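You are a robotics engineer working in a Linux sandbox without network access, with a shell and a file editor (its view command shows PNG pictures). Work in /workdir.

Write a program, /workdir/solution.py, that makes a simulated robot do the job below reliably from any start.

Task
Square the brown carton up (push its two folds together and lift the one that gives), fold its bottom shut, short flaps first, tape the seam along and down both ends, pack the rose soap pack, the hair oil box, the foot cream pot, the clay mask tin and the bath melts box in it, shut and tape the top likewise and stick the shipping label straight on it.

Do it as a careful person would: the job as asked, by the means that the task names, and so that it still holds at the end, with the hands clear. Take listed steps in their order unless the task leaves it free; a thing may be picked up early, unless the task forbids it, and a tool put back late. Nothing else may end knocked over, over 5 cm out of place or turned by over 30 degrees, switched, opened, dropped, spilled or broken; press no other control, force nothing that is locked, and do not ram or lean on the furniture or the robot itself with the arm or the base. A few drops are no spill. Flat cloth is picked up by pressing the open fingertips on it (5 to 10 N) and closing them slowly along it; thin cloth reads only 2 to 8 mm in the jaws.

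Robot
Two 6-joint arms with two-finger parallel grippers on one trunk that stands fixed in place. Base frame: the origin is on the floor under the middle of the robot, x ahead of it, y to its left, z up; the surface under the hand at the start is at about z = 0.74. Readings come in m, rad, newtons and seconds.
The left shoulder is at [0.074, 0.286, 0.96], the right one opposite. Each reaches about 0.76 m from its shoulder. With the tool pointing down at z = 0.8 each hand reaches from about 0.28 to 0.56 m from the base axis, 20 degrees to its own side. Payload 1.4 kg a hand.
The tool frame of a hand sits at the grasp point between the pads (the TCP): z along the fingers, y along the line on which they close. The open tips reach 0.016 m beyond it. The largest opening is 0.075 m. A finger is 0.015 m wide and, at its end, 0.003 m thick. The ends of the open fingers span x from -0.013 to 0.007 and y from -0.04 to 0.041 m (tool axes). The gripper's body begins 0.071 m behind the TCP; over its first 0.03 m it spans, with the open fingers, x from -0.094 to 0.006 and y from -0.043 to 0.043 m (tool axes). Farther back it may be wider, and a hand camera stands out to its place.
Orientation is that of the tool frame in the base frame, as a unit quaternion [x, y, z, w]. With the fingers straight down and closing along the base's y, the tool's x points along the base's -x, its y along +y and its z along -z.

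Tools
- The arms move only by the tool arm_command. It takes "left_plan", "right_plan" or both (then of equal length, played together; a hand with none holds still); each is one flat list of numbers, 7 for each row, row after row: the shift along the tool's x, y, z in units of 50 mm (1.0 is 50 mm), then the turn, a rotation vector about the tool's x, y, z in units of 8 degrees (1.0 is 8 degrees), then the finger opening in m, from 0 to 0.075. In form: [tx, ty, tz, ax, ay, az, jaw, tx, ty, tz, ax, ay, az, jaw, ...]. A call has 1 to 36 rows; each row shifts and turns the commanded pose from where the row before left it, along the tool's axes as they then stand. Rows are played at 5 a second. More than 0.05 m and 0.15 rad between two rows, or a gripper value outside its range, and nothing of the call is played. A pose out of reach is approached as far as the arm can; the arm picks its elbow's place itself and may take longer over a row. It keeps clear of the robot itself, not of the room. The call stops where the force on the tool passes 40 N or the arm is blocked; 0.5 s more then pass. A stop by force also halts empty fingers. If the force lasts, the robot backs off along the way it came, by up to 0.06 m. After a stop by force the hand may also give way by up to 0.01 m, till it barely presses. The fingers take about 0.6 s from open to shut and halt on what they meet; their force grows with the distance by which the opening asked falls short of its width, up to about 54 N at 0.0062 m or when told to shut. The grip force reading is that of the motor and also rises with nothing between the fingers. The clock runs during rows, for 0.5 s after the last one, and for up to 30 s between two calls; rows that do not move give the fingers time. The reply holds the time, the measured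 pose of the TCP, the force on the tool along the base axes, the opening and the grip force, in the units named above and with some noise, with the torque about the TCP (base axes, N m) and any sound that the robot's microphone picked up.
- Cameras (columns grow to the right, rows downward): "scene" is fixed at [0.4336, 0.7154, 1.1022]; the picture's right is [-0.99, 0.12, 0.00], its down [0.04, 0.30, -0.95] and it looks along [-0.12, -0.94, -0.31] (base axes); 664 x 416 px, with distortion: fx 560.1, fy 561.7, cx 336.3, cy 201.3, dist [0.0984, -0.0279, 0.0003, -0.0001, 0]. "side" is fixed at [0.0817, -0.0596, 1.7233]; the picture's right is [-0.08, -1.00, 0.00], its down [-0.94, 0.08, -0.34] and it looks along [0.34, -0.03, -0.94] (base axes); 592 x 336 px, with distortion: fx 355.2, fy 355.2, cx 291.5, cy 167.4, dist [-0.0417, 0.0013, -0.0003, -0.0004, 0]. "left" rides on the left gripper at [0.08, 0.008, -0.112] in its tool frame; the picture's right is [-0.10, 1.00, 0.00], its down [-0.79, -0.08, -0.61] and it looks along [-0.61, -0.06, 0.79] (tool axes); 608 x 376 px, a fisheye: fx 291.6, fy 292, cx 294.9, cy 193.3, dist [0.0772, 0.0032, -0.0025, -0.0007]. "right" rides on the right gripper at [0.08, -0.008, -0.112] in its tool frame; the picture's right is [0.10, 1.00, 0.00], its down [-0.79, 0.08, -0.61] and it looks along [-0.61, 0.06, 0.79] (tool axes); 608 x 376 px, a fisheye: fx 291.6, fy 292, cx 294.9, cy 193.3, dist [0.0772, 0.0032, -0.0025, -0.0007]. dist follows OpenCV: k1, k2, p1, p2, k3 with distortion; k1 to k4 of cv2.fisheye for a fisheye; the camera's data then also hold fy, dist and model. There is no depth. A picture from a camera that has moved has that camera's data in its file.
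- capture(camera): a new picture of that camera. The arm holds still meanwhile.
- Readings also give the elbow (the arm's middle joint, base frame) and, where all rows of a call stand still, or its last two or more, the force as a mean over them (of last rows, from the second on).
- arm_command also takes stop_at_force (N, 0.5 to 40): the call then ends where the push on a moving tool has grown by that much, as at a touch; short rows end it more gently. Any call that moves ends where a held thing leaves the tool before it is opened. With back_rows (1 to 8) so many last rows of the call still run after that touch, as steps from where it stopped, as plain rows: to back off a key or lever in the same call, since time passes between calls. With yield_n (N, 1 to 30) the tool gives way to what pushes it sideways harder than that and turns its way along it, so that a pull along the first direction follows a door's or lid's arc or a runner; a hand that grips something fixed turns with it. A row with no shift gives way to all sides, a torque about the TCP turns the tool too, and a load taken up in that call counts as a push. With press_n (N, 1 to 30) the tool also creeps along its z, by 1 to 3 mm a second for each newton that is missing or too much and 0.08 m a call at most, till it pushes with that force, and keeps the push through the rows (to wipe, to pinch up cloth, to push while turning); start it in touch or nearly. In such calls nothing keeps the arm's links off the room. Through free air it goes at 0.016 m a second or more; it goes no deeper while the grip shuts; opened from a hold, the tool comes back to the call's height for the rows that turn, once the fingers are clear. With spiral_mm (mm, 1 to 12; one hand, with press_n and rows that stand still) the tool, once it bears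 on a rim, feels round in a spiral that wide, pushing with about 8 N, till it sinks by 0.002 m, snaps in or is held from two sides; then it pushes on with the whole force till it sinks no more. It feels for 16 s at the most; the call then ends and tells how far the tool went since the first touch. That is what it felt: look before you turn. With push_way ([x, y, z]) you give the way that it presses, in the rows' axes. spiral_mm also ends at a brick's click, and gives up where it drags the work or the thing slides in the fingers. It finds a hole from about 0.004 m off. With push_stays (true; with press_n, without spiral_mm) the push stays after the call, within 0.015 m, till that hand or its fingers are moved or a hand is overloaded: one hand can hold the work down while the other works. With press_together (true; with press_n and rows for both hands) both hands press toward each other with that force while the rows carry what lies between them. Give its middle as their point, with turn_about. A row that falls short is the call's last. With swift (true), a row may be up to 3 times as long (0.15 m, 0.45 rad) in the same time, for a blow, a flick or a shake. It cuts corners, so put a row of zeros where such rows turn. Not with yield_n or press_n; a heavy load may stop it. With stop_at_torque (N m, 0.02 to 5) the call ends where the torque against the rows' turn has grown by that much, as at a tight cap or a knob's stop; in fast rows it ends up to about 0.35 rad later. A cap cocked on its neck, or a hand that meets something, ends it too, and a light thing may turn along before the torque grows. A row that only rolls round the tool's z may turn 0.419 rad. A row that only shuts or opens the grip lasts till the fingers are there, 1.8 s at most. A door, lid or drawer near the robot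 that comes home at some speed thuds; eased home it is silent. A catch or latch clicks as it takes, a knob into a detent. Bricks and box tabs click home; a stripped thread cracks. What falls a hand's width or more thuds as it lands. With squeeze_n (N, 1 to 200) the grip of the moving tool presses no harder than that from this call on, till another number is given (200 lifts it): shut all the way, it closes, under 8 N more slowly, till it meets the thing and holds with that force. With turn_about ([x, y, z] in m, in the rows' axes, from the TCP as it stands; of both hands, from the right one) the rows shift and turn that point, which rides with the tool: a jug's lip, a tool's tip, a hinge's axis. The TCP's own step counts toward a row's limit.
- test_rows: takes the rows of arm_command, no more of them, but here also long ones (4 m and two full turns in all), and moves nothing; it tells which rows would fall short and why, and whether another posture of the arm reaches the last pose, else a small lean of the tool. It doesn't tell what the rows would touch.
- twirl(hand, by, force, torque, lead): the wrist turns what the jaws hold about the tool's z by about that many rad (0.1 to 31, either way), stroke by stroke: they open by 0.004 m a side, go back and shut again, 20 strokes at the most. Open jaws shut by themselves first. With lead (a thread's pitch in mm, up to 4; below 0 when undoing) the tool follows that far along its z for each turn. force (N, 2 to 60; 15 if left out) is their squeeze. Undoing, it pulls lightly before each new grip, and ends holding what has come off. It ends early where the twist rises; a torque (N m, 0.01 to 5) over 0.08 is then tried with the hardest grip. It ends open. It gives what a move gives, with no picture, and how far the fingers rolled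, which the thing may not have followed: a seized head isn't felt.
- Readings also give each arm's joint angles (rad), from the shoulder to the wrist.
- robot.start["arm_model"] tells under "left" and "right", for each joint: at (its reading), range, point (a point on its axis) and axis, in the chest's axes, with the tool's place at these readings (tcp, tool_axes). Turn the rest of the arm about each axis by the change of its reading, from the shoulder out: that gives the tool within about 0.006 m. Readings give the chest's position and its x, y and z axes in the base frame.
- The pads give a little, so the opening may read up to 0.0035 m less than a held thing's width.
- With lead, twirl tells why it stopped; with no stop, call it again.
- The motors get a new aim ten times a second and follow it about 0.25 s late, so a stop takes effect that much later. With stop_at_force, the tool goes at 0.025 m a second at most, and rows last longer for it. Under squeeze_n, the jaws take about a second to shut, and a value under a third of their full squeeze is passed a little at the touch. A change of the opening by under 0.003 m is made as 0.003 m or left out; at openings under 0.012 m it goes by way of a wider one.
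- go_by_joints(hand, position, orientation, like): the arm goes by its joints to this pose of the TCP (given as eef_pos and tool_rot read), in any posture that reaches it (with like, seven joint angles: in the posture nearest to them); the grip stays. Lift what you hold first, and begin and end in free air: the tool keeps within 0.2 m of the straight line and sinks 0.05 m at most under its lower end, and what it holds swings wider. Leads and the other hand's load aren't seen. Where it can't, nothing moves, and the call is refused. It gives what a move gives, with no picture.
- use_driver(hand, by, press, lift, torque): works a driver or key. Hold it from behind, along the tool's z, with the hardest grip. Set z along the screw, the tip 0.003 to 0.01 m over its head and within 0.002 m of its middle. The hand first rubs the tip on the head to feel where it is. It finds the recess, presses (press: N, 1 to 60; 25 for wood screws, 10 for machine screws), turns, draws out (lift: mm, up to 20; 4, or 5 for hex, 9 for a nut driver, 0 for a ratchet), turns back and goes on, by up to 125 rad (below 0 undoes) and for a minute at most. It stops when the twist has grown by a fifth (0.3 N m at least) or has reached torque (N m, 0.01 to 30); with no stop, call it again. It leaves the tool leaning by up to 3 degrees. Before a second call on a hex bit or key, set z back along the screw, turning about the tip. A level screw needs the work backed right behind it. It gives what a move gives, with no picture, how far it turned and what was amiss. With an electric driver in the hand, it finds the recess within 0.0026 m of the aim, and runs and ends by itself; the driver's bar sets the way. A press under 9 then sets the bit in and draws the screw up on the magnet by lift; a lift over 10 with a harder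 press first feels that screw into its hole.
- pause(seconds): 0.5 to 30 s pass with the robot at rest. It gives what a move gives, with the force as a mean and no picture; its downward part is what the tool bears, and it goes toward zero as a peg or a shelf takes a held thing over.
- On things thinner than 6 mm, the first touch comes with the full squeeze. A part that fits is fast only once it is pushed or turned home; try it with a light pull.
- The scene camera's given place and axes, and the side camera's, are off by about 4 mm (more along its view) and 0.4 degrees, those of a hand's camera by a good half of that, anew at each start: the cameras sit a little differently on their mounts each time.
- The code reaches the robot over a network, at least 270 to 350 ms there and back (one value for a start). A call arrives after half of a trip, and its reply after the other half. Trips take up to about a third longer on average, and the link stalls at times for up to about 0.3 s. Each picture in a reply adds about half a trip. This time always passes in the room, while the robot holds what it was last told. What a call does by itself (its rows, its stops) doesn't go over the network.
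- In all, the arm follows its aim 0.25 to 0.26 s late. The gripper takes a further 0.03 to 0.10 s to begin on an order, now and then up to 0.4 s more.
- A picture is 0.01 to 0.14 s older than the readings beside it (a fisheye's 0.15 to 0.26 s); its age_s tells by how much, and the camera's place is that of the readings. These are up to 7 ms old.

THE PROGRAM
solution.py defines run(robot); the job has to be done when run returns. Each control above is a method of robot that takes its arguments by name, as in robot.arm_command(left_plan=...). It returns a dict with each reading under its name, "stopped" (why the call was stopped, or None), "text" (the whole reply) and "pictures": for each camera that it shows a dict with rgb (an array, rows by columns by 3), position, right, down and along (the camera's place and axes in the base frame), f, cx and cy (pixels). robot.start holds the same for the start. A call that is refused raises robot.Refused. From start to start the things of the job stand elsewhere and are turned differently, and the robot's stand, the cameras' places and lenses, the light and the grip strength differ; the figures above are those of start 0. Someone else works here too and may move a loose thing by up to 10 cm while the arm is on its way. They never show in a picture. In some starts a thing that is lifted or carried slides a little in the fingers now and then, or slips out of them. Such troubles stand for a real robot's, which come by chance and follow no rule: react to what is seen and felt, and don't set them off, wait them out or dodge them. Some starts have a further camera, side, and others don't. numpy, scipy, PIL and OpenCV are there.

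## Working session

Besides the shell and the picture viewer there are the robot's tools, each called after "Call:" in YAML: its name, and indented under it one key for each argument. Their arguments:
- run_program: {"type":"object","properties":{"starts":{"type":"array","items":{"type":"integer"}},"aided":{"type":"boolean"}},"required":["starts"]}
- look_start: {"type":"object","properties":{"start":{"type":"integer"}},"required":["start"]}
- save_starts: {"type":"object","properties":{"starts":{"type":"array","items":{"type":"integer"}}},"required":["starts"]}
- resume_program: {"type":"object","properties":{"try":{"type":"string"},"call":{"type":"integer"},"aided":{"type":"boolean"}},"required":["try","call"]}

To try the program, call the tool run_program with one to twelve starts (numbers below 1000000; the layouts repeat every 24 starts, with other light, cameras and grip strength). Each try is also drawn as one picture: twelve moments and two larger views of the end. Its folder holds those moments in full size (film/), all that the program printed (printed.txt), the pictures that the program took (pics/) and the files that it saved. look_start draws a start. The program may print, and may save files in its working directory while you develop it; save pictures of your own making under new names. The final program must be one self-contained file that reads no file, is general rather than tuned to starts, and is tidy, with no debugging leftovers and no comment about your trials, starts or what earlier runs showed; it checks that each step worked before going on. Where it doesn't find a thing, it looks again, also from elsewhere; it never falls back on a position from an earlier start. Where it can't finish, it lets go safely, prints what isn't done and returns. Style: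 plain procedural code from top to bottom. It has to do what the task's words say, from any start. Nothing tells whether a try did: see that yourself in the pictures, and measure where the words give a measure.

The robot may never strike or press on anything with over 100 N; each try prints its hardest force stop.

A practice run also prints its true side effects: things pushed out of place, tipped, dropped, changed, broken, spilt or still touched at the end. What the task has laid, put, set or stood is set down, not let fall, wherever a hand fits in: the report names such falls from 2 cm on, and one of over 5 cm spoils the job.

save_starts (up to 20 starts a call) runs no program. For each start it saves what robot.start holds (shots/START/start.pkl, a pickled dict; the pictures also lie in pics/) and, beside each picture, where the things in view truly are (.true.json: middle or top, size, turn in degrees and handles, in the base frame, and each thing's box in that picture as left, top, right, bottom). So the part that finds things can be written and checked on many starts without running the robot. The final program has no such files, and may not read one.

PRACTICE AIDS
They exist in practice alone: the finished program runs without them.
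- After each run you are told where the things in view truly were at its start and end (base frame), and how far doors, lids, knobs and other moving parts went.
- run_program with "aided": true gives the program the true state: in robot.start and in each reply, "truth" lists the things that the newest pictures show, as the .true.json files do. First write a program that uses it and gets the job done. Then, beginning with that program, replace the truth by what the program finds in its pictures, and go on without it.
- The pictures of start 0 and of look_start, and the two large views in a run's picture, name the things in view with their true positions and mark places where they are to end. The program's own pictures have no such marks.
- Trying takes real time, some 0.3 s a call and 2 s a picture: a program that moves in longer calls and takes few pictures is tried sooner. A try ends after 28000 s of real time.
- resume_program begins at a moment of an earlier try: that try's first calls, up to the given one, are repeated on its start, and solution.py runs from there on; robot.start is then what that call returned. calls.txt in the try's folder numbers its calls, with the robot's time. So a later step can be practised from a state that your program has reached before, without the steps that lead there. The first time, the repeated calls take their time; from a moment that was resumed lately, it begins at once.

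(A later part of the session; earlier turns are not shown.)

```bash
cd /workdir && sed -n '/== 4/,$p' runs/089_start0/log.txt | grep -v "^travel\|STOPPED touch" | tr -s ' ' | cut -c1-170 | awk '/out of reach/{c++; if(c>6) next} {print}' | head -70; echo; sed -n '/== 1/,$p' runs/089_start20/log.txt | grep -v "^travel\|STOPPED touch" | tr -s ' ' | cut -c1-170 | head -20; grep "found gun" runs/089_start20/log.txt
```

```text
== 4 at call 220 t=457 fold the long bottom flaps
[225] astride t=471 | l 280 -143 918 F 1 0 17 w50.0 | r 345 -247 1029 F 0 0 -1 w0.0
 true [0.305, -0.262, 0.864] -38.0 tilt 90 sh 88
 seen [ 0.354 -0.203 -38.244 88.676 90.088 89.621 91.157 87.745] 0.66 err -1 1 yaw -0.2 sh 88
choose right viewing [ 0. 0. 35.] ease 0.025
 seen gun [ 0.554 -0.527 18.828] 0.60 err 149 -3 yaw -0.2
choose right taking [0. 0. 0.025] ease 0.015
 seen gun [ 0.554 -0.527 18.017] 0.62 err 149 -3 yaw -1.0
== ready5 at call 246 t=495 
 seen gun [ 0.554 -0.497 20.927] 0.67 err 148 3 yaw -0.1
 in hand [ 0.001 -0.001 -0.001 0.919 -1.077 -0.905] 0.61
 [280] roll 96 12 at 109 -2 10 drift -8 -3 -3 F 5 0 -1 rips 2
 [281] roll 70 12 at 103 -3 11 drift -14 -1 -3 F 5 -1 2 rips 3
[282] half t=552 | l 282 -141 916 F 0 0 18 w50.0 | r 359 -194 1122 F 2 -1 5 w21.8
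 true [0.305, -0.262, 0.864] -38.0 tilt 90 sh 88
 true stz 15 8 13
holder [(0.025, 33), (0.025, 24), (0.025, 15)]
 [286] roll 5 12 at -5 2 12 drift -4 -7 -3 F 1 0 6 rips 6
 seen [ 0.353 -0.201 -37.372 88.445 88.607 89.621 86.821 87.745] 0.81 err -1 3 yaw 0.6 sh 88
[299] held t=588 | l 326 -103 912 F -2 5 27 w0.0 | r 173 -54 1052 F 0 -1 4 w21.8
 [301] right hand out of reach, approached as far as the arm can: row 3 (row 3: the arm would meet the robot's body; short by 0.003 m and 0.017 rad)
 [302] right hand out of reach, approached as far as the arm can: row 1 (row 1: the arm would meet the robot's body; short by 0.009 m and 0.07 rad)
 [302] roll -125 14 at -137 7 4 drift 0 -4 3 F 3 0 -6 rips 12
 [303] right hand out of reach, approached as far as the arm can: row 1 (row 1: the arm would meet the robot's body; short by 0.012 m and 0.07 rad)
 [306] right hand out of reach, approached as far as the arm can: row 3 (row 3: the arm would meet the robot's body; short by 0.003 m and 0.0 rad)
 [308] right hand out of reach, approached as far as the arm can: row 1 (row 1: the arm would meet the robot's body; short by 0.004 m and 0.0 rad)
 [309] right hand out of reach, approached as far as the arm can: row 1 (row 1: the arm would meet the robot's body; short by 0.012 m and 0.017 rad)
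 [312] roll -120 -4 at -121 3 3 drift -11 -4 -15 F -2 1 -3 rips 12
 [315] roll -120 -8 at -121 3 3 drift -11 -4 -15 F -1 0 -3 rips 12
 [318] roll -120 -22 at -121 3 3 drift -11 -4 -15 F -1 -1 -3 rips 12
 [321] roll -120 -36 at -121 3 3 drift -11 -4 -15 F -2 1 -3 rips 12
 [324] roll -120 -50 at -122 3 3 drift -11 -4 -15 F 1 1 -5 rips 12
[324] down t=615 | l 323 -106 912 F 1 2 26 w0.0 | r 142 -29 1044 F 1 0 -5 w21.8
 true [0.297, -0.273, 0.863] -38.0 tilt 90 sh 88
 true stz -122 3 3
[332] steep 45 t=631 | l 243 419 1032 F 1 0 1 w0.0 | r 164 -48 1019 F 0 1 -4 w21.8
 true stz -124 -1 -51 rips 12
[336] steep 55 t=636 | l 243 419 1031 F 0 0 1 w0.0 | r 188 -68 1028 F -1 0 -2 w21.8
 true stz -123 -4 -61 rips 12
[339] steep 65 t=639 | l 243 419 1031 F 1 0 0 w0.0 | r 213 -86 1037 F 1 1 -2 w21.8
 true stz -125 -1 -65 rips 12
[343] steep 75 t=644 | l 243 419 1031 F 1 1 0 w0.0 | r 239 -107 1042 F 0 -1 -4 w21.8
 true stz -126 -4 -66 rips 12
 [345] heard: snap
[346] steep 85 t=648 | l 243 419 1031 F 0 0 0 w0.0 | r 266 -126 1043 F -1 -2 -6 w21.8
 true stz -129 -3 -66 rips 12
 seen [ 0.342 -0.2 -36.408 95.646 88.552 89.621 76.183 87.745] 0.41 err -58 46 yaw 0.6 sh 88
 searched [ 0.399 -0.243 -36.5 88.865 88.399 89.558 75.925 87.745] 0.74 err -1 3 yaw 0.5 sh 88
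[358] laid t=670 | l 242 419 1032 F 1 1 -1 w0.0 | r 361 -541 770 F -1 1 0 w21.8
 rips 12
choose right view [0.03 0.03 0. ] ease 0.007
choose left viewing [ 0. 0. 50.] ease 0.027
 seen [ 0.399 -0.243 -36.645 89.047 89.035 89.376 88.539 87.745] 0.77 err -1 3 yaw 0.4 sh 88
== 5 at call 371 t=707 tape the bottom
 seen [ 0.4 -0.243 -36.92 88.922 91.08 88.989 92.201 88.104] 0.78 err -1 2 yaw 0.1 sh 88
 UNREACHABLE right [-21. 52. 67. 87. 36. -64.] -0.03
 UNREACHABLE right [-20. 46. 67. 86. 29. -59.] -0.02
 UNREACHABLE right [-15. 56. 59. 86. 36. -58.] -0.02
 UNREACHABLE right [-14. 59. 57. 86. 38. -58.] -0.01
 [388] STOPPED stopped in row 32 (left hand): the force on the tool passed its limit at 44 N (the readings are from
[388] down t=737 | l 295 -184 836 F -2 1 -2 w50.4 | r 500 -307 854 F 6 -6 7 w0.0
 true [0.376, -0.282, 0.864] -34.0 tilt 90 sh 88 fT=-3
 [390] STOPPED stopped in row 2 (left hand): the arm was blocked (arm near the robot's body); the commanded pose is
 seen [ 0.408 -0.24 -36.835 91.714] 0.25 err 31 41 yaw -2.8 sh 88
 searched [ 0.438 -0.198 -34.265 87.951] 0.41 err 61 83 yaw -0.3 sh 88
 seen [ 0.408 -0.24 -36.835 91.714] 0.25 err 31 41 yaw -2.8 sh 88
 searched [ 0.438 -0.198 -34.265 87.951] 0.41 err 61 83 yaw -0.3 sh 88
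== 6 at call 394 t=739 turn the carton over
choose left gripping [40. 28.] ease -0.036
 seen [ 0.453 -0.204 -33.662 89.05 ] 0.08 err 49 183 yaw 5.3 sh 88

== 1 at call 57 t=173 bring the goods within reach
choose left stop_poses [15. -0.02 34. ] ease 0.030
choose right lifter_poses [ 0. 35. 0.02] ease -0.013
 seen [ 0.463 -0.145 -70.003] 0.78 err -1 0 yaw -0.0 sh 2
 13 N gap 23.2
 seen [ 0.468 -0.144 -73.325 2.551] 0.84 err -1 -1 yaw -0.3 sh 2
choose left stop_poses [15. -0.02 34. ] ease 0.024
choose right lifter_poses [ 0. 20. 0.02] ease -0.010
TROUBLE [84] a place is out of reach of the right arm
 true [0.469, -0.143, 0.742] -73.0 tilt 0 sh 2
choose left stop_poses [15. -0.02 34. ] ease 0.024
choose right lifter_poses [ 0. 20. 0.02] ease -0.010
TROUBLE [88] a place is out of reach of the right arm
 true [0.469, -0.143, 0.742] -73.0 tilt 0 sh 2
choose left stop_poses [15. -0.02 34. ] ease 0.024
choose right lifter_poses [ 0. 20. 0.02] ease -0.010
TROUBLE [91] a place is out of reach of the right arm
 true [0.469, -0.143, 0.742] -73.0 tilt 0 sh 2
found gun [ 0.634 -0.525  0.542] 0.64 
```

```bash
cd /workdir; wc -c src/*.py; cat src/p1_base.py src/p2_world.py src/p3_motion.py
```

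```text
  5088 src/dev.py
  7788 src/p1_base.py
  5881 src/p2_world.py
 10791 src/p3_motion.py
  3886 src/p4_vision.py
  9513 src/p5_fit.py
  7050 src/p6_things.py
  7491 src/p7_survey.py
  6164 src/p8_track.py
  7180 src/p9a_square.py
  3653 src/p9b_stand.py
  8395 src/p9c_shut.py
 10832 src/p9d_tape.py
  1510 src/p9e_turn.py
 16309 src/p9f_pack.py
  3372 src/p9g_label.py
  2655 src/p9z_job.py
117558 total
"""Square up a flat carton, shut and tape it, pack it, seal it and label it.

Poses are 4 x 4 matrices in the base frame. Lengths are in metres, and angles
in degrees except for the joints.
"""
import contextlib
import itertools
import re

import cv2
import numpy as np
from scipy.spatial.distance import cdist
from scipy.spatial.transform import Rotation

X, Y, Z = np.eye(3)
TABLE = 0.74
HANDS = ("left", "right")
OTHER = {"left": "right", "right": "left"}
SIDE = {"left": 1, "right": -1}
OPEN = 0.075

# What is known of the robot and of the room, kept up to date during the job.
S = {}


class Failed(Exception):
    """A step could not be done."""


class Slipped(Failed):
    """What a hand held has left it."""


# ------------------------------------------------------------------ geometry

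def unit(v):
    v = np.asarray(v, float)
    return v / (np.linalg.norm(v, axis=-1, keepdims=True) + 1e-12)


def cos(degrees):
    return np.cos(np.radians(degrees))


def sin(degrees):
    return np.sin(np.radians(degrees))


def wrap(degrees, period=360):
    return (degrees + period / 2) % period - period / 2


def turn(axis, degrees):
    k = np.cross(np.eye(3), unit(axis))
    a = np.asarray(degrees, float)[..., None, None]
    return np.eye(3) + sin(a) * k + (1 - cos(a)) * (k @ k)


def frame(p=(0, 0, 0), R=np.eye(3)):
    p = np.asarray(p, float)
    T = np.zeros(np.broadcast_shapes(p.shape[:-1], R.shape[:-2]) + (4, 4))
    T[..., :3, :3], T[..., :3, 3], T[..., 3, 3] = R, p, 1
    return T


def flat(x, y, yaw, z=0.0):
    """A level frame."""
    return frame(np.stack(np.broadcast_arrays(x, y, z), -1), turn(Z, yaw))


def heading(T):
    return np.degrees(np.arctan2(T[1, 0], T[0, 0]))


def nudge(six):
    """A frame from a shift and a rotation vector in degrees."""
    return frame(six[:3], Rotation.from_rotvec(np.radians(six[3:])).as_matrix())


def inverse(T):
    return np.linalg.inv(T)


def apply(T, points):
    return np.asarray(points) @ np.swapaxes(T[..., :3, :3], -1, -2) + (
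        T[..., None, :3, 3] if np.ndim(points) > 1 else T[..., :3, 3])


def shifted(T, by):
    return frame(by) @ T


def turned(T, point, axis, degrees):
    return frame(point, turn(axis, degrees)) @ frame(-np.asarray(point)) @ T


def apart(A, B):
    """Distance and angle between two poses."""
    angle = Rotation.from_matrix(A[:3, :3].T @ B[:3, :3]).magnitude()
    return np.linalg.norm(A[:3, 3] - B[:3, 3]), np.degrees(angle)


def blend(A, B, t):
    v = Rotation.from_matrix(A[:3, :3].T @ B[:3, :3]).as_rotvec()
    R = A[:3, :3] @ Rotation.from_rotvec(v * t).as_matrix()
    return frame(A[:3, 3] + (B[:3, 3] - A[:3, 3]) * t, R)


def pointing(z, x):
    """Tool axes with the fingers along z and the camera on the side of x."""
    z = unit(z)
    x = unit(x - z * np.dot(x, z))
    return np.c_[x, np.cross(z, x), z]


def tip_at(point, R, x=0.0, y=0.0):
    """The pose that puts the spot (x, y) of the fingers' end on a point."""
    return frame(point - R @ [x, y, 0.016], R)


def grid(*values):
    return np.array(list(itertools.product(*values)), float)


# ---------------------------------------------------------------- kinematics

LINKS = np.array([[0, 0, 0], [0.02, 0, 0], [0, 0, 0.264], [0.245, 0, 0.06],
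                  [0.074, 0, 0], [0, 0, 0]])
LOWEST = np.array([-2.583, -1.536, 0.035, -1.536, 0.035, -2.059])
HIGHEST = np.array([3.019, 2.059, 3.054, 1.536, 3.107, 2.059])
STIFFNESS = np.array([250, 280, 200, 16, 14.5, 8])
FLANGE = frame([0.1663, 0, -0.044], turn(Y, 90))


def arm_base(hand):
    return np.array([0.06, 0.3 * SIDE[hand], 0.96])


def chain(hand, q):
    """Tool pose, joint places and joint axes of the ideal arm."""
    side = SIDE[hand]
    angles = np.degrees(q) - [0, 0, 90, 0, 90, 0]
    p = arm_base(hand) + np.zeros(angles.shape[:-1] + (3,))
    R = turn(Z, 0 * angles[..., 0])
    places, axes = [], []
    for k, axis in enumerate((-side * Z, Y, Y, Y, side * Z, -side * X)):
        p = p + R @ LINKS[k]
        places.append(p)
        axes.append(R @ axis)
        R = R @ turn(axis, angles[..., k])
    return frame(p, R) @ FLANGE, np.stack(places, -2), np.stack(axes, -2)


def solve_arm(hand, T):
    """Joint angles of the ideal arm for a pose, and the stretch to spare."""
    side = SIDE[hand]
    x, z = T[..., :3, 0], T[..., :3, 2]
    wrist = (T @ inverse(FLANGE))[..., :3, 3] - arm_base(hand)
    out = unit(wrist * [1, 1, 0])
    pitch = np.arctan2(-z[..., 2], (z * out).sum(-1))
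    pitch = np.where(pitch < -2, pitch + 2 * np.pi, pitch)
    swing = np.arcsin(np.clip((z * np.cross(Z, out)).sum(-1), -1, 1))
    down = -np.sin(pitch)[..., None] * out - np.cos(pitch)[..., None] * Z
    roll = np.arctan2((np.cross(down, x) * z).sum(-1), (down * x).sum(-1))
    r = (wrist * out).sum(-1) - 0.02 - 0.074 * np.cos(pitch)
    h = wrist[..., 2] + 0.074 * np.sin(pitch)
    upper, fore = 0.264, np.hypot(0.245, 0.06)
    bend = np.arccos(np.clip(
        (r * r + h * h - upper ** 2 - fore ** 2) / (2 * upper * fore), -1, 1))
    shoulder = np.arctan2(r, h) - np.arctan2(
        fore * np.sin(bend), upper + fore * np.cos(bend))
    elbow = bend + np.arctan2(0.06, 0.245)
    q = np.stack([-side * np.arctan2(out[..., 1], out[..., 0]), shoulder, elbow,
                  pitch - shoulder - elbow + np.pi / 2, np.pi / 2 + side * swing,
                  -side * roll], -1)
    return q, upper + fore - np.hypot(r, h)


def joint_error(hand, q, fault):
    """How far the joints truly are from their readings: offset, sag and play."""
    T, places, axes = chain(hand, q)
    lumps = np.concatenate([(places[..., 1:4, :] + places[..., 2:5, :]) / 2,
                            places[..., 4:5, :],
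                            apply(T, [[-0.03, 0, -0.09]])], -2)
    weights = 9.81 * np.triu(np.ones((5, 5))) * [1.4, 1.0, 0.45, 0.4, 0.7]
    lever = weights @ lumps - weights.sum(1)[:, None] * places[..., 1:, :]
    torque = (np.cross(Z, lever) * axes[..., 1:, :]).sum(-1)
    error = np.zeros(np.shape(q)) + fault[:6]
    error[..., 1:] += fault[18:23] * torque + fault[23:28] * np.tanh(torque / 0.05)
    return np.radians(error)


def footing(hand, fault):
    """How the arm truly stands. Its readings are about right low in front of it."""
    trusted = frame([0.46, 0.29 * SIDE[hand], 0.78], pointing(-Z, -X))
    q = solve_arm(hand, trusted)[0]
    tool = chain(hand, q + joint_error(hand, q, fault))[0]
    return frame(trusted[:3, 3]) @ nudge(fault[6:12]) @ frame(-tool[:3, 3])


def true_chain(hand, q, fault=None):
    """Where the tool, the joints and the wrist's motor truly are at these readings."""
    fault = S["fault"][hand] if fault is None else fault
    T, places, axes = chain(hand, q + joint_error(hand, q, fault))
    places[..., 5, :] += 0.055 * SIDE[hand] * axes[..., 4, :]
    base = footing(hand, fault)
    return base @ T, apply(base, places)


def joints_for(hand, T):
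    """The readings at which the tool truly has a pose, and the room left (rad)."""
    fault = S["fault"][hand]
    true, spare = solve_arm(hand, inverse(footing(hand, fault)) @ T)
    q = true - joint_error(hand, true, fault)
    low, high = np.minimum(q, true) - LOWEST, HIGHEST - np.maximum(q, true)
    return q, np.minimum(np.minimum(low, high).min(-1), 10 * spare - 0.05)


def giving(hand, q, force, point):
    """How far the soft joints give to a force on a point of the tool frame."""
    T, places, axes = chain(hand, q)
    return np.cross(axes, apply(T, point)[..., None, :] - places) @ force / STIFFNESS


def loaded(hand, T, force, point):
    """The pose to ask of the soft joints so that at T a point pushes with a force."""
    q = joints_for(hand, T)[0]
    bent = q + giving(hand, q, force, apply(inverse(T), point))
    return T @ inverse(chain(hand, q)[0]) @ chain(hand, bent)[0]


# -------------------------------------------------------- shapes and clearance
# The robot and what it holds are balls (x, y, z, radius), and the things of the
# room are blocks (frame, half sizes, whether round).

HALF_LENGTH, HALF_WIDTH, HALF_HEIGHT = 0.105, 0.075, 0.048
FLAP, BOARD = 0.075, 0.0035
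WALLS = ("near", "right", "far", "left")
ROBOT_FRAME = [(frame([0, 0, 0.78]), np.array([0.158, 0.45, 0.103]), False)]


def block(x, y, z, T=np.eye(4), is_round=False):
    """The block that spans three ranges in a frame."""
    spans = np.array([x, y, z], float)
    return T @ frame(spans.mean(1)), np.abs(spans[:, 1] - spans[:, 0]) / 2, is_round


def moved(T, blocks):
    return [(T @ F, half, is_round) for F, half, is_round in blocks]


def carton_blocks(shear=90, upper=(0, 0, 0, 0), lower=(0, 0, 0, 0)):
    """Walls and flaps about the carton's middle: x along it, z through the tube."""
    slant = np.array([cos(shear), sin(shear), 0])
    a, b = HALF_LENGTH * X, HALF_WIDTH * slant
    blocks = []
    for k, (middle, along) in enumerate(((-b, X), (a, slant), (b, -X), (-a, -slant))):
        inward = np.cross(Z, along)
        wall = frame(middle - BOARD / 2 * inward, np.c_[along, inward, Z])
        half = (HALF_LENGTH, HALF_WIDTH)[k % 2]
        hinge = HALF_HEIGHT - 0.004 * (k % 2)
        thick = (-BOARD / 2, BOARD / 2)
        blocks.append(block((-half, half), thick, (-hinge, hinge), wall))
        half -= 0.003 * (k % 2)
        for up, angles in ((1, upper), (-1, lower)):
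            fold = wall @ frame(up * hinge * Z, turn(X, -up * angles[k]))
            blocks.append(block((-half, half), thick, (0, up * FLAP), fold))
    return blocks


def rod(a, b, radius, end_radius=None):
    end_radius = end_radius or radius
    n = int(np.linalg.norm(np.subtract(b, a)) / min(radius, end_radius)) + 2
    return np.c_[np.linspace(a, b, n), np.linspace(radius, end_radius, n)]


def hand_balls(opening):
    """Fingers, gripper body and camera in the tool frame."""
    finger = np.vstack([rod((0, 0, 0.011), (0, 0.012, -0.055), 0.007, 0.014),
                        rod((-0.002, 0, 0.011), (-0.042, 0.008, -0.04), 0.007, 0.014),
                        rod((-0.042, 0.01, -0.045), (-0.08, 0.014, -0.06), 0.014),
                        rod((-0.02, 0.012, -0.055), (-0.04, 0.012, -0.055), 0.015)])
    finger[:, 1] += opening / 2
    body = [rod((-0.074, y, -0.083), (-0.014, y, -0.083), 0.023)
            for y in (-0.025, 0, 0.025)]
    return np.vstack([finger, finger * [1, -1, 1, 1], *body,
                      rod((-0.044, 0, -0.11), (-0.044, 0, -0.18), 0.038),
                      rod((0, 0, -0.125), (0.07, 0, -0.122), 0.011),
                      [[0.085, 0, -0.119, 0.022]]])


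def put(T, balls):
    places = apply(T, balls[:, :3])
    return np.concatenate([places, np.broadcast_to(balls[:, 3:], places[..., :1].shape)], -1)


def arm_balls(hand, q, opening=None, with_load=True):
    """All balls of an arm at joint readings q (one posture or many)."""
    T, places = true_chain(hand, q)
    own = hand_balls(max(S["jaw"][hand], width(hand)) if opening is None else opening)
    if with_load and S["held"][hand] is not None:
        own = np.vstack([own, S["held"][hand]])
    t = np.linspace(0, 1, 7)[:, None]
    links = np.concatenate([places[..., [k], :] * (1 - t) + places[..., [k + 1], :] * t
                            for k in (1, 2, 3)], -2)
    links = np.concatenate([links, np.full(links[..., :1].shape, 0.047)], -1)
    motor = np.concatenate([places[..., 5:, :], np.full(places[..., 5:, :1].shape, 0.033)], -1)
    return np.concatenate([put(T, own), links, motor], -2)


def block_gap(balls, blocks):
    gap = np.full(balls.shape[:-2], 1.0)
    for T, half, is_round in blocks:
        local = np.abs((balls[..., :3] - T[:3, 3]) @ T[:3, :3])
        if is_round:
            local[..., 0], local[..., 1] = np.hypot(local[..., 0], local[..., 1]), 0
        out = local - half
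        away = np.linalg.norm(np.maximum(out, 0), axis=-1) + np.minimum(out.max(-1), 0)
        gap = np.minimum(gap, (away - balls[..., 3]).min(-1))
    return gap


def ball_gap(balls, others):
    each = balls.reshape(-1, 4)
    gaps = (cdist(each[:, :3], others[:, :3]) - others[:, 3]).min(1) - each[:, 3]
    return gaps.reshape(balls.shape[:-1]).min(-1)


def clearance(hand, q, opening=None, skip=()):
    """The gap between an arm and all that is not named in skip."""
    balls = arm_balls(hand, q, opening)
    blocks = [b for name, some in S["things"].items() if name not in skip for b in some]
    gap = block_gap(balls, blocks + ROBOT_FRAME + S["room"])
    camera_as_read = put(chain(hand, q)[0], np.array([[0.085, 0, -0.119, 0.025]]))
    gap = np.minimum(gap, block_gap(camera_as_read, ROBOT_FRAME))
    if "table" not in skip:
        gap = np.minimum(gap, (balls[..., 2] - balls[..., 3]).min(-1) - TABLE)
    if "arm" not in skip:
        gap = np.minimum(gap, ball_gap(balls, arm_balls(OTHER[hand], joints(OTHER[hand]))) - 0.02)
    return gap


def ease(hand, poses, opening=None, skip=()):
    """How comfortable each pose is, in metres of clearance or of reach."""
    q, room = joints_for(hand, np.asarray(poses))
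    return np.minimum(room * 0.1, clearance(hand, q, opening, skip))


def choose(hand, poses_of, options, opening=None, skip=(), enough=0.015):
    """The first option whose poses are all comfortable, or else the best one."""
    best, chosen = -np.inf, None
    for option in options:
        poses = np.array(poses_of(*option))
        if joints_for(hand, poses)[1].min() * 0.1 <= best:
            continue
        score = ease(hand, poses, opening, skip).min()
        if score > best + 0.001:
            best, chosen = score, tuple(option)
        if best >= enough:
            break
    #D log("choose", hand, poses_of.__name__, np.array(chosen), "ease %.3f" % best)
    return chosen, best


# -------------------------------------------------------------------- motion

def joints(hand):
    reading = S["reading"]
    T = frame(reading[hand + "_eef_pos"],
              Rotation.from_quat(reading[hand + "_tool_rot"]).as_matrix())
    return solve_arm(hand, T)[0]


def pose(hand):
    return true_chain(hand, joints(hand))[0]


def width(hand):
    return S["reading"][hand + "_width"]


def force(hand):
    return np.array(S["reading"][hand + "_force"])


def rebase(hand):
    """Take the place where the arm stands as the place where it is told to be."""
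    S["sent"][hand] = chain(hand, joints(hand))[0]
    S["aim"][hand] = pose(hand)
    S["trim"][hand] = np.zeros(6)


def note(reply):
    S["reading"] = reply
    S["heard"] += [line for line in reply["text"].splitlines() if line.startswith("heard")]


def after_stop(moving):
    """A stop makes both arms give up their aims. One that was at rest takes its own up again."""
    for hand in HANDS:
        S["sent"][hand] = chain(hand, joints(hand))[0]
    for hand in HANDS:
        if hand not in moving and apart(S["aim"][hand], pose(hand))[0] > 0.005:
            move(**{hand: S["aim"][hand]})


def false_alarm(why, hands):
    """A flap that slides in the fingers is not lost, a stretched arm misreads its force,
    and a row that falls a little short is good enough."""
    if not why:
        return max(map(float, re.findall(r"short by ([\d.]+) m", S["reading"]["text"])), default=1) < 0.013
    if "left the tool" in why:
        return S["load"] is None
    return "its limit" in why and any(solve_arm(hand, pose(hand))[1] < 0.025 for hand in hands)


def play(paths, **options):
    """Run through joint readings, row by row. Tells whether all rows were played."""
    done, total, alarms = 0, len(next(iter(paths.values()))), 0
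    while done < total:
        rows = {}
        for hand, path in paths.items():
            q = np.array(path[done:done + 35])
            q += S["trim"][hand] + giving(hand, q, *S["weight"][hand])
            poses = list(chain(hand, np.clip(q, LOWEST + 0.005, HIGHEST - 0.005))[0])
            rows[hand + "_plan"] = []
            for T in poses:
                step = inverse(S["sent"][hand]) @ T
                shift = step[:3, 3] / 0.05
                spin = Rotation.from_matrix(step[:3, :3]).as_rotvec(degrees=True) / 8
                shift, spin = (v / max(1, np.linalg.norm(v) / 0.995) for v in (shift, spin))
                rows[hand + "_plan"] += [*shift.tolist(), *spin.tolist(), S["jaw"][hand]]
                S["sent"][hand] = S["sent"][hand] @ nudge(np.r_[shift * 0.05, spin * 8])
        note(S["robot"].arm_command(**rows, **options))
        why = S["reading"]["stopped"] or ""
        if not why and "out of reach" not in S["reading"]["text"]:
            done += len(poses)
        elif false_alarm(why, paths) and alarms < (3 if why else 10):
            alarms += 1
            row = int(re.search(r"row (\d+)", (why or S["reading"]["text"]) + " row 1")[1])
            done += max(1, min(len(poses) - 1, row - bool(why)))
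            if why:
                after_stop(paths)
            else:
                S["sent"].update({hand: chain(hand, joints(hand))[0] for hand in paths})
        else:
            for hand in paths:
                rebase(hand)
            if why:
                after_stop(paths)
            if "left the tool" in why:
                raise Slipped("a thing has slipped from the fingers")
            return False
    return True


def move(left=None, right=None, step=0.025, **options):
    """Move one hand or both in straight lines through a pose or a list of poses."""
    ways = {hand: np.reshape(way, (-1, 4, 4))
            for hand, way in zip(HANDS, (left, right)) if way is not None}
    dense = {hand: [] for hand in ways}
    for goals in zip(*ways.values()):
        sizes = np.array([apart(S["aim"][h], T) for h, T in zip(ways, goals)])
        rows = int((sizes / [step, min(6, step * 400)]).max()) + 1
        for hand, T in zip(ways, goals):
            dense[hand] += [blend(S["aim"][hand], T, (k + 1) / rows) for k in range(rows)]
            S["aim"][hand] = T
    paths = {}
    for hand, poses in dense.items():
        q, room = joints_for(hand, np.array(poses))
        #D check_path(hand, q, room)
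        if room.min() < -0.25:
            for each in ways:
                rebase(each)
            raise Failed("a place is out of reach of the %s arm" % hand)
        paths[hand] = np.clip(q, LOWEST, HIGHEST)
    return play(paths, **options)


def settle(*hands, within=0.0015):
    """In free air, trim the joints' aims until the hands are where they should be."""
    for _ in range(2):
        paths = {}
        for hand in hands:
            distance, angle = apart(pose(hand), S["aim"][hand])
            if distance > within or angle > 1.2:
                q = joints_for(hand, S["aim"][hand])[0]
                trim = S["trim"][hand] + 0.8 * (q - joints(hand))
                S["trim"][hand] = np.clip(trim, -0.04, 0.04)
                paths[hand] = [q, q]
        if paths:
            play(paths)


def go(hand, way, **options):
    """Move in straight lines to a free place and arrive there exactly."""
    done = move(**{hand: way}, **options)
    if done:
        settle(hand)
    return done


def slide(hand, by, **options):
    return move(**{hand: shifted(S["aim"][hand], by)}, **options)


def touch(hand, point, R, spot=(0, 0), push=None):
    """The pose that puts a spot of the fingers' end on a point, and makes it push."""
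    T = tip_at(point, R, *spot)
    return T if push is None else loaded(hand, T, push, point)


def reaching(hand, point, R, spot=(0, 0), push=None):
    """As touch, but leaning about the line of the fingertips as far as the reach asks."""
    leans = np.arange(-40, 41)
    options = turn(R[:, 1], leans) @ R
    room = joints_for(hand, tip_at(point, options, *spot))[1]
    best = np.argmax(np.minimum(room, 0.1) - 0.001 * np.abs(leans))
    return touch(hand, point, options[best], spot, push)


def feel(hand, way, push=7):
    """Go along a way until something is touched. Tells whether it was."""
    return not slide(hand, way, step=0.005, stop_at_force=push)


def grip(hand, opening, squeeze=200):
    S["jaw"][hand] = opening
    note(S["robot"].arm_command(**{hand + "_plan": [0.0] * 6 + [opening]}, squeeze_n=squeeze))
    if S["reading"]["stopped"]:
        rebase(hand)
        after_stop([hand])


def carry(hand, balls=None, newtons=0.0, middle=Z):
    """Note what a hand holds: its balls, its weight and its middle in the tool frame."""
    S["held"][hand], S["weight"][hand] = balls, (newtons * Z, middle)


def wait(seconds):
    note(S["robot"].pause(seconds=seconds))


def joint_line(hand, a, b):
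    """Postures from a to b, close enough together to be rows."""
    steps = np.diff(chain(hand, np.linspace(a, b, 21))[0], axis=0)
    shift = np.linalg.norm(steps[:, :3, 3], axis=1).max()
    spin = np.linalg.norm(steps[:, :3, :3], axis=(1, 2)).max() / np.sqrt(2)
    rows = max(20 * shift / 0.035, 20 * spin / 0.135, np.abs(b - a).max() / 0.13)
    return np.linspace(a, b, int(rows) + 2)[1:]


def plan(hand, start, goal, opening, skip):
    """Corner postures of a free way, found by growing a tree from each end."""
    ends = np.array([start, goal])
    tight = clearance(hand, ends, opening, skip) - 0.003

    def free(a, b):
        q = joint_line(hand, a, b)
        needed = (tight + 0.04 * cdist(q, ends)).min(1)
        return (clearance(hand, q, opening, skip) > np.minimum(needed, 0.025)).all()

    def way_back(tree, k):
        return [] if k is None else [tree[k][0]] + way_back(tree, tree[k][1])

    def nearest(tree, q):
        return int(cdist([q], [node for node, _ in tree]).argmin())

    random = np.random.default_rng(0)
    trees = [[(start, None)], [(goal, None)]]
    way = [start, goal] if free(start, goal) else None
    for k in range(1500):
        if way:
            break
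        mine, theirs = trees[k % 2], trees[1 - k % 2]
        middle = start + (goal - start) * random.random() - [0, 0.15, 0.1, 0, 0, 0]
        sample = np.clip(random.normal(middle, 0.3 + k / 1500), LOWEST + 0.05, HIGHEST - 0.05)
        sample[2] = max(sample[2], 0.4)
        i = nearest(mine, sample)
        towards = sample - mine[i][0]
        q = mine[i][0] + towards * min(1, random.uniform(0.1, 0.8) / np.linalg.norm(towards))
        if free(mine[i][0], q):
            mine.append((q, i))
            j = nearest(theirs, q)
            if free(q, theirs[j][0]):
                way = way_back(mine, len(mine) - 1)[::-1] + way_back(theirs, j)
                way = way[::-1] if k % 2 else way
    if not way:
        raise Failed("no free way for the %s arm" % hand)
    corners = [0]
    while corners[-1] < len(way) - 1:
        i = corners[-1]
        corners.append(next(j for j in range(len(way) - 1, i, -1)
                            if j == i + 1 or free(way[i], way[j])))
    return [way[i] for i in corners]


def travel(hand, goal, opening=None, skip=(), exact=True):
    """Go round everything to a pose in free air."""
    end, room = joints_for(hand, goal)
    if room < -0.1:
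        raise Failed("a place is out of reach of the %s arm" % hand)
    widest = max(width(hand), S["jaw"][hand], opening or 0)
    if opening is not None:
        S["jaw"][hand] = opening
    for _ in range(3):
        start = joints_for(hand, S["aim"][hand])[0]
        corners = plan(hand, start, np.clip(end, LOWEST, HIGHEST), widest, skip)
        path = [q for a, b in zip(corners, corners[1:]) for q in (*joint_line(hand, a, b), b)]
        S["aim"][hand] = goal
        #D log("travel", hand, len(corners), "corners", len(path), "rows")
        if play({hand: path}):
            if exact:
                settle(hand)
            return
        slide(hand, 0.02 * Z)
    raise Failed("the %s arm is held up on its way" % hand)


def park(hand):
    """Take a hand out of the way and out of the pictures."""
    T = frame([0.24, 0.42 * SIDE[hand], 1.03], pointing([0.3, 0.1 * SIDE[hand], -1], -X))
    if apart(S["aim"][hand], T)[0] > 0.02:
        travel(hand, T, exact=False)


def begin(robot):
    S.clear()
    S.update(robot=robot, reading=robot.start, heard=[], things={}, room=[], places={},
             sent={}, aim={}, trim={}, mount={}, fixed={}, white={}, load=None, shape=None,
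             fault=dict.fromkeys(robot.start["pictures"], np.zeros(6)),
             jaw=dict.fromkeys(HANDS, OPEN), held=dict.fromkeys(HANDS),
             weight=dict.fromkeys(HANDS, (0 * Z, Z)))
    S["fault"].update(left=USUAL_FAULT, right=USUAL_FAULT)
    for hand in HANDS:
        rebase(hand)
        S["mount"][hand] = inverse(pose(hand)) @ given_frame(robot.start["pictures"][hand])
```

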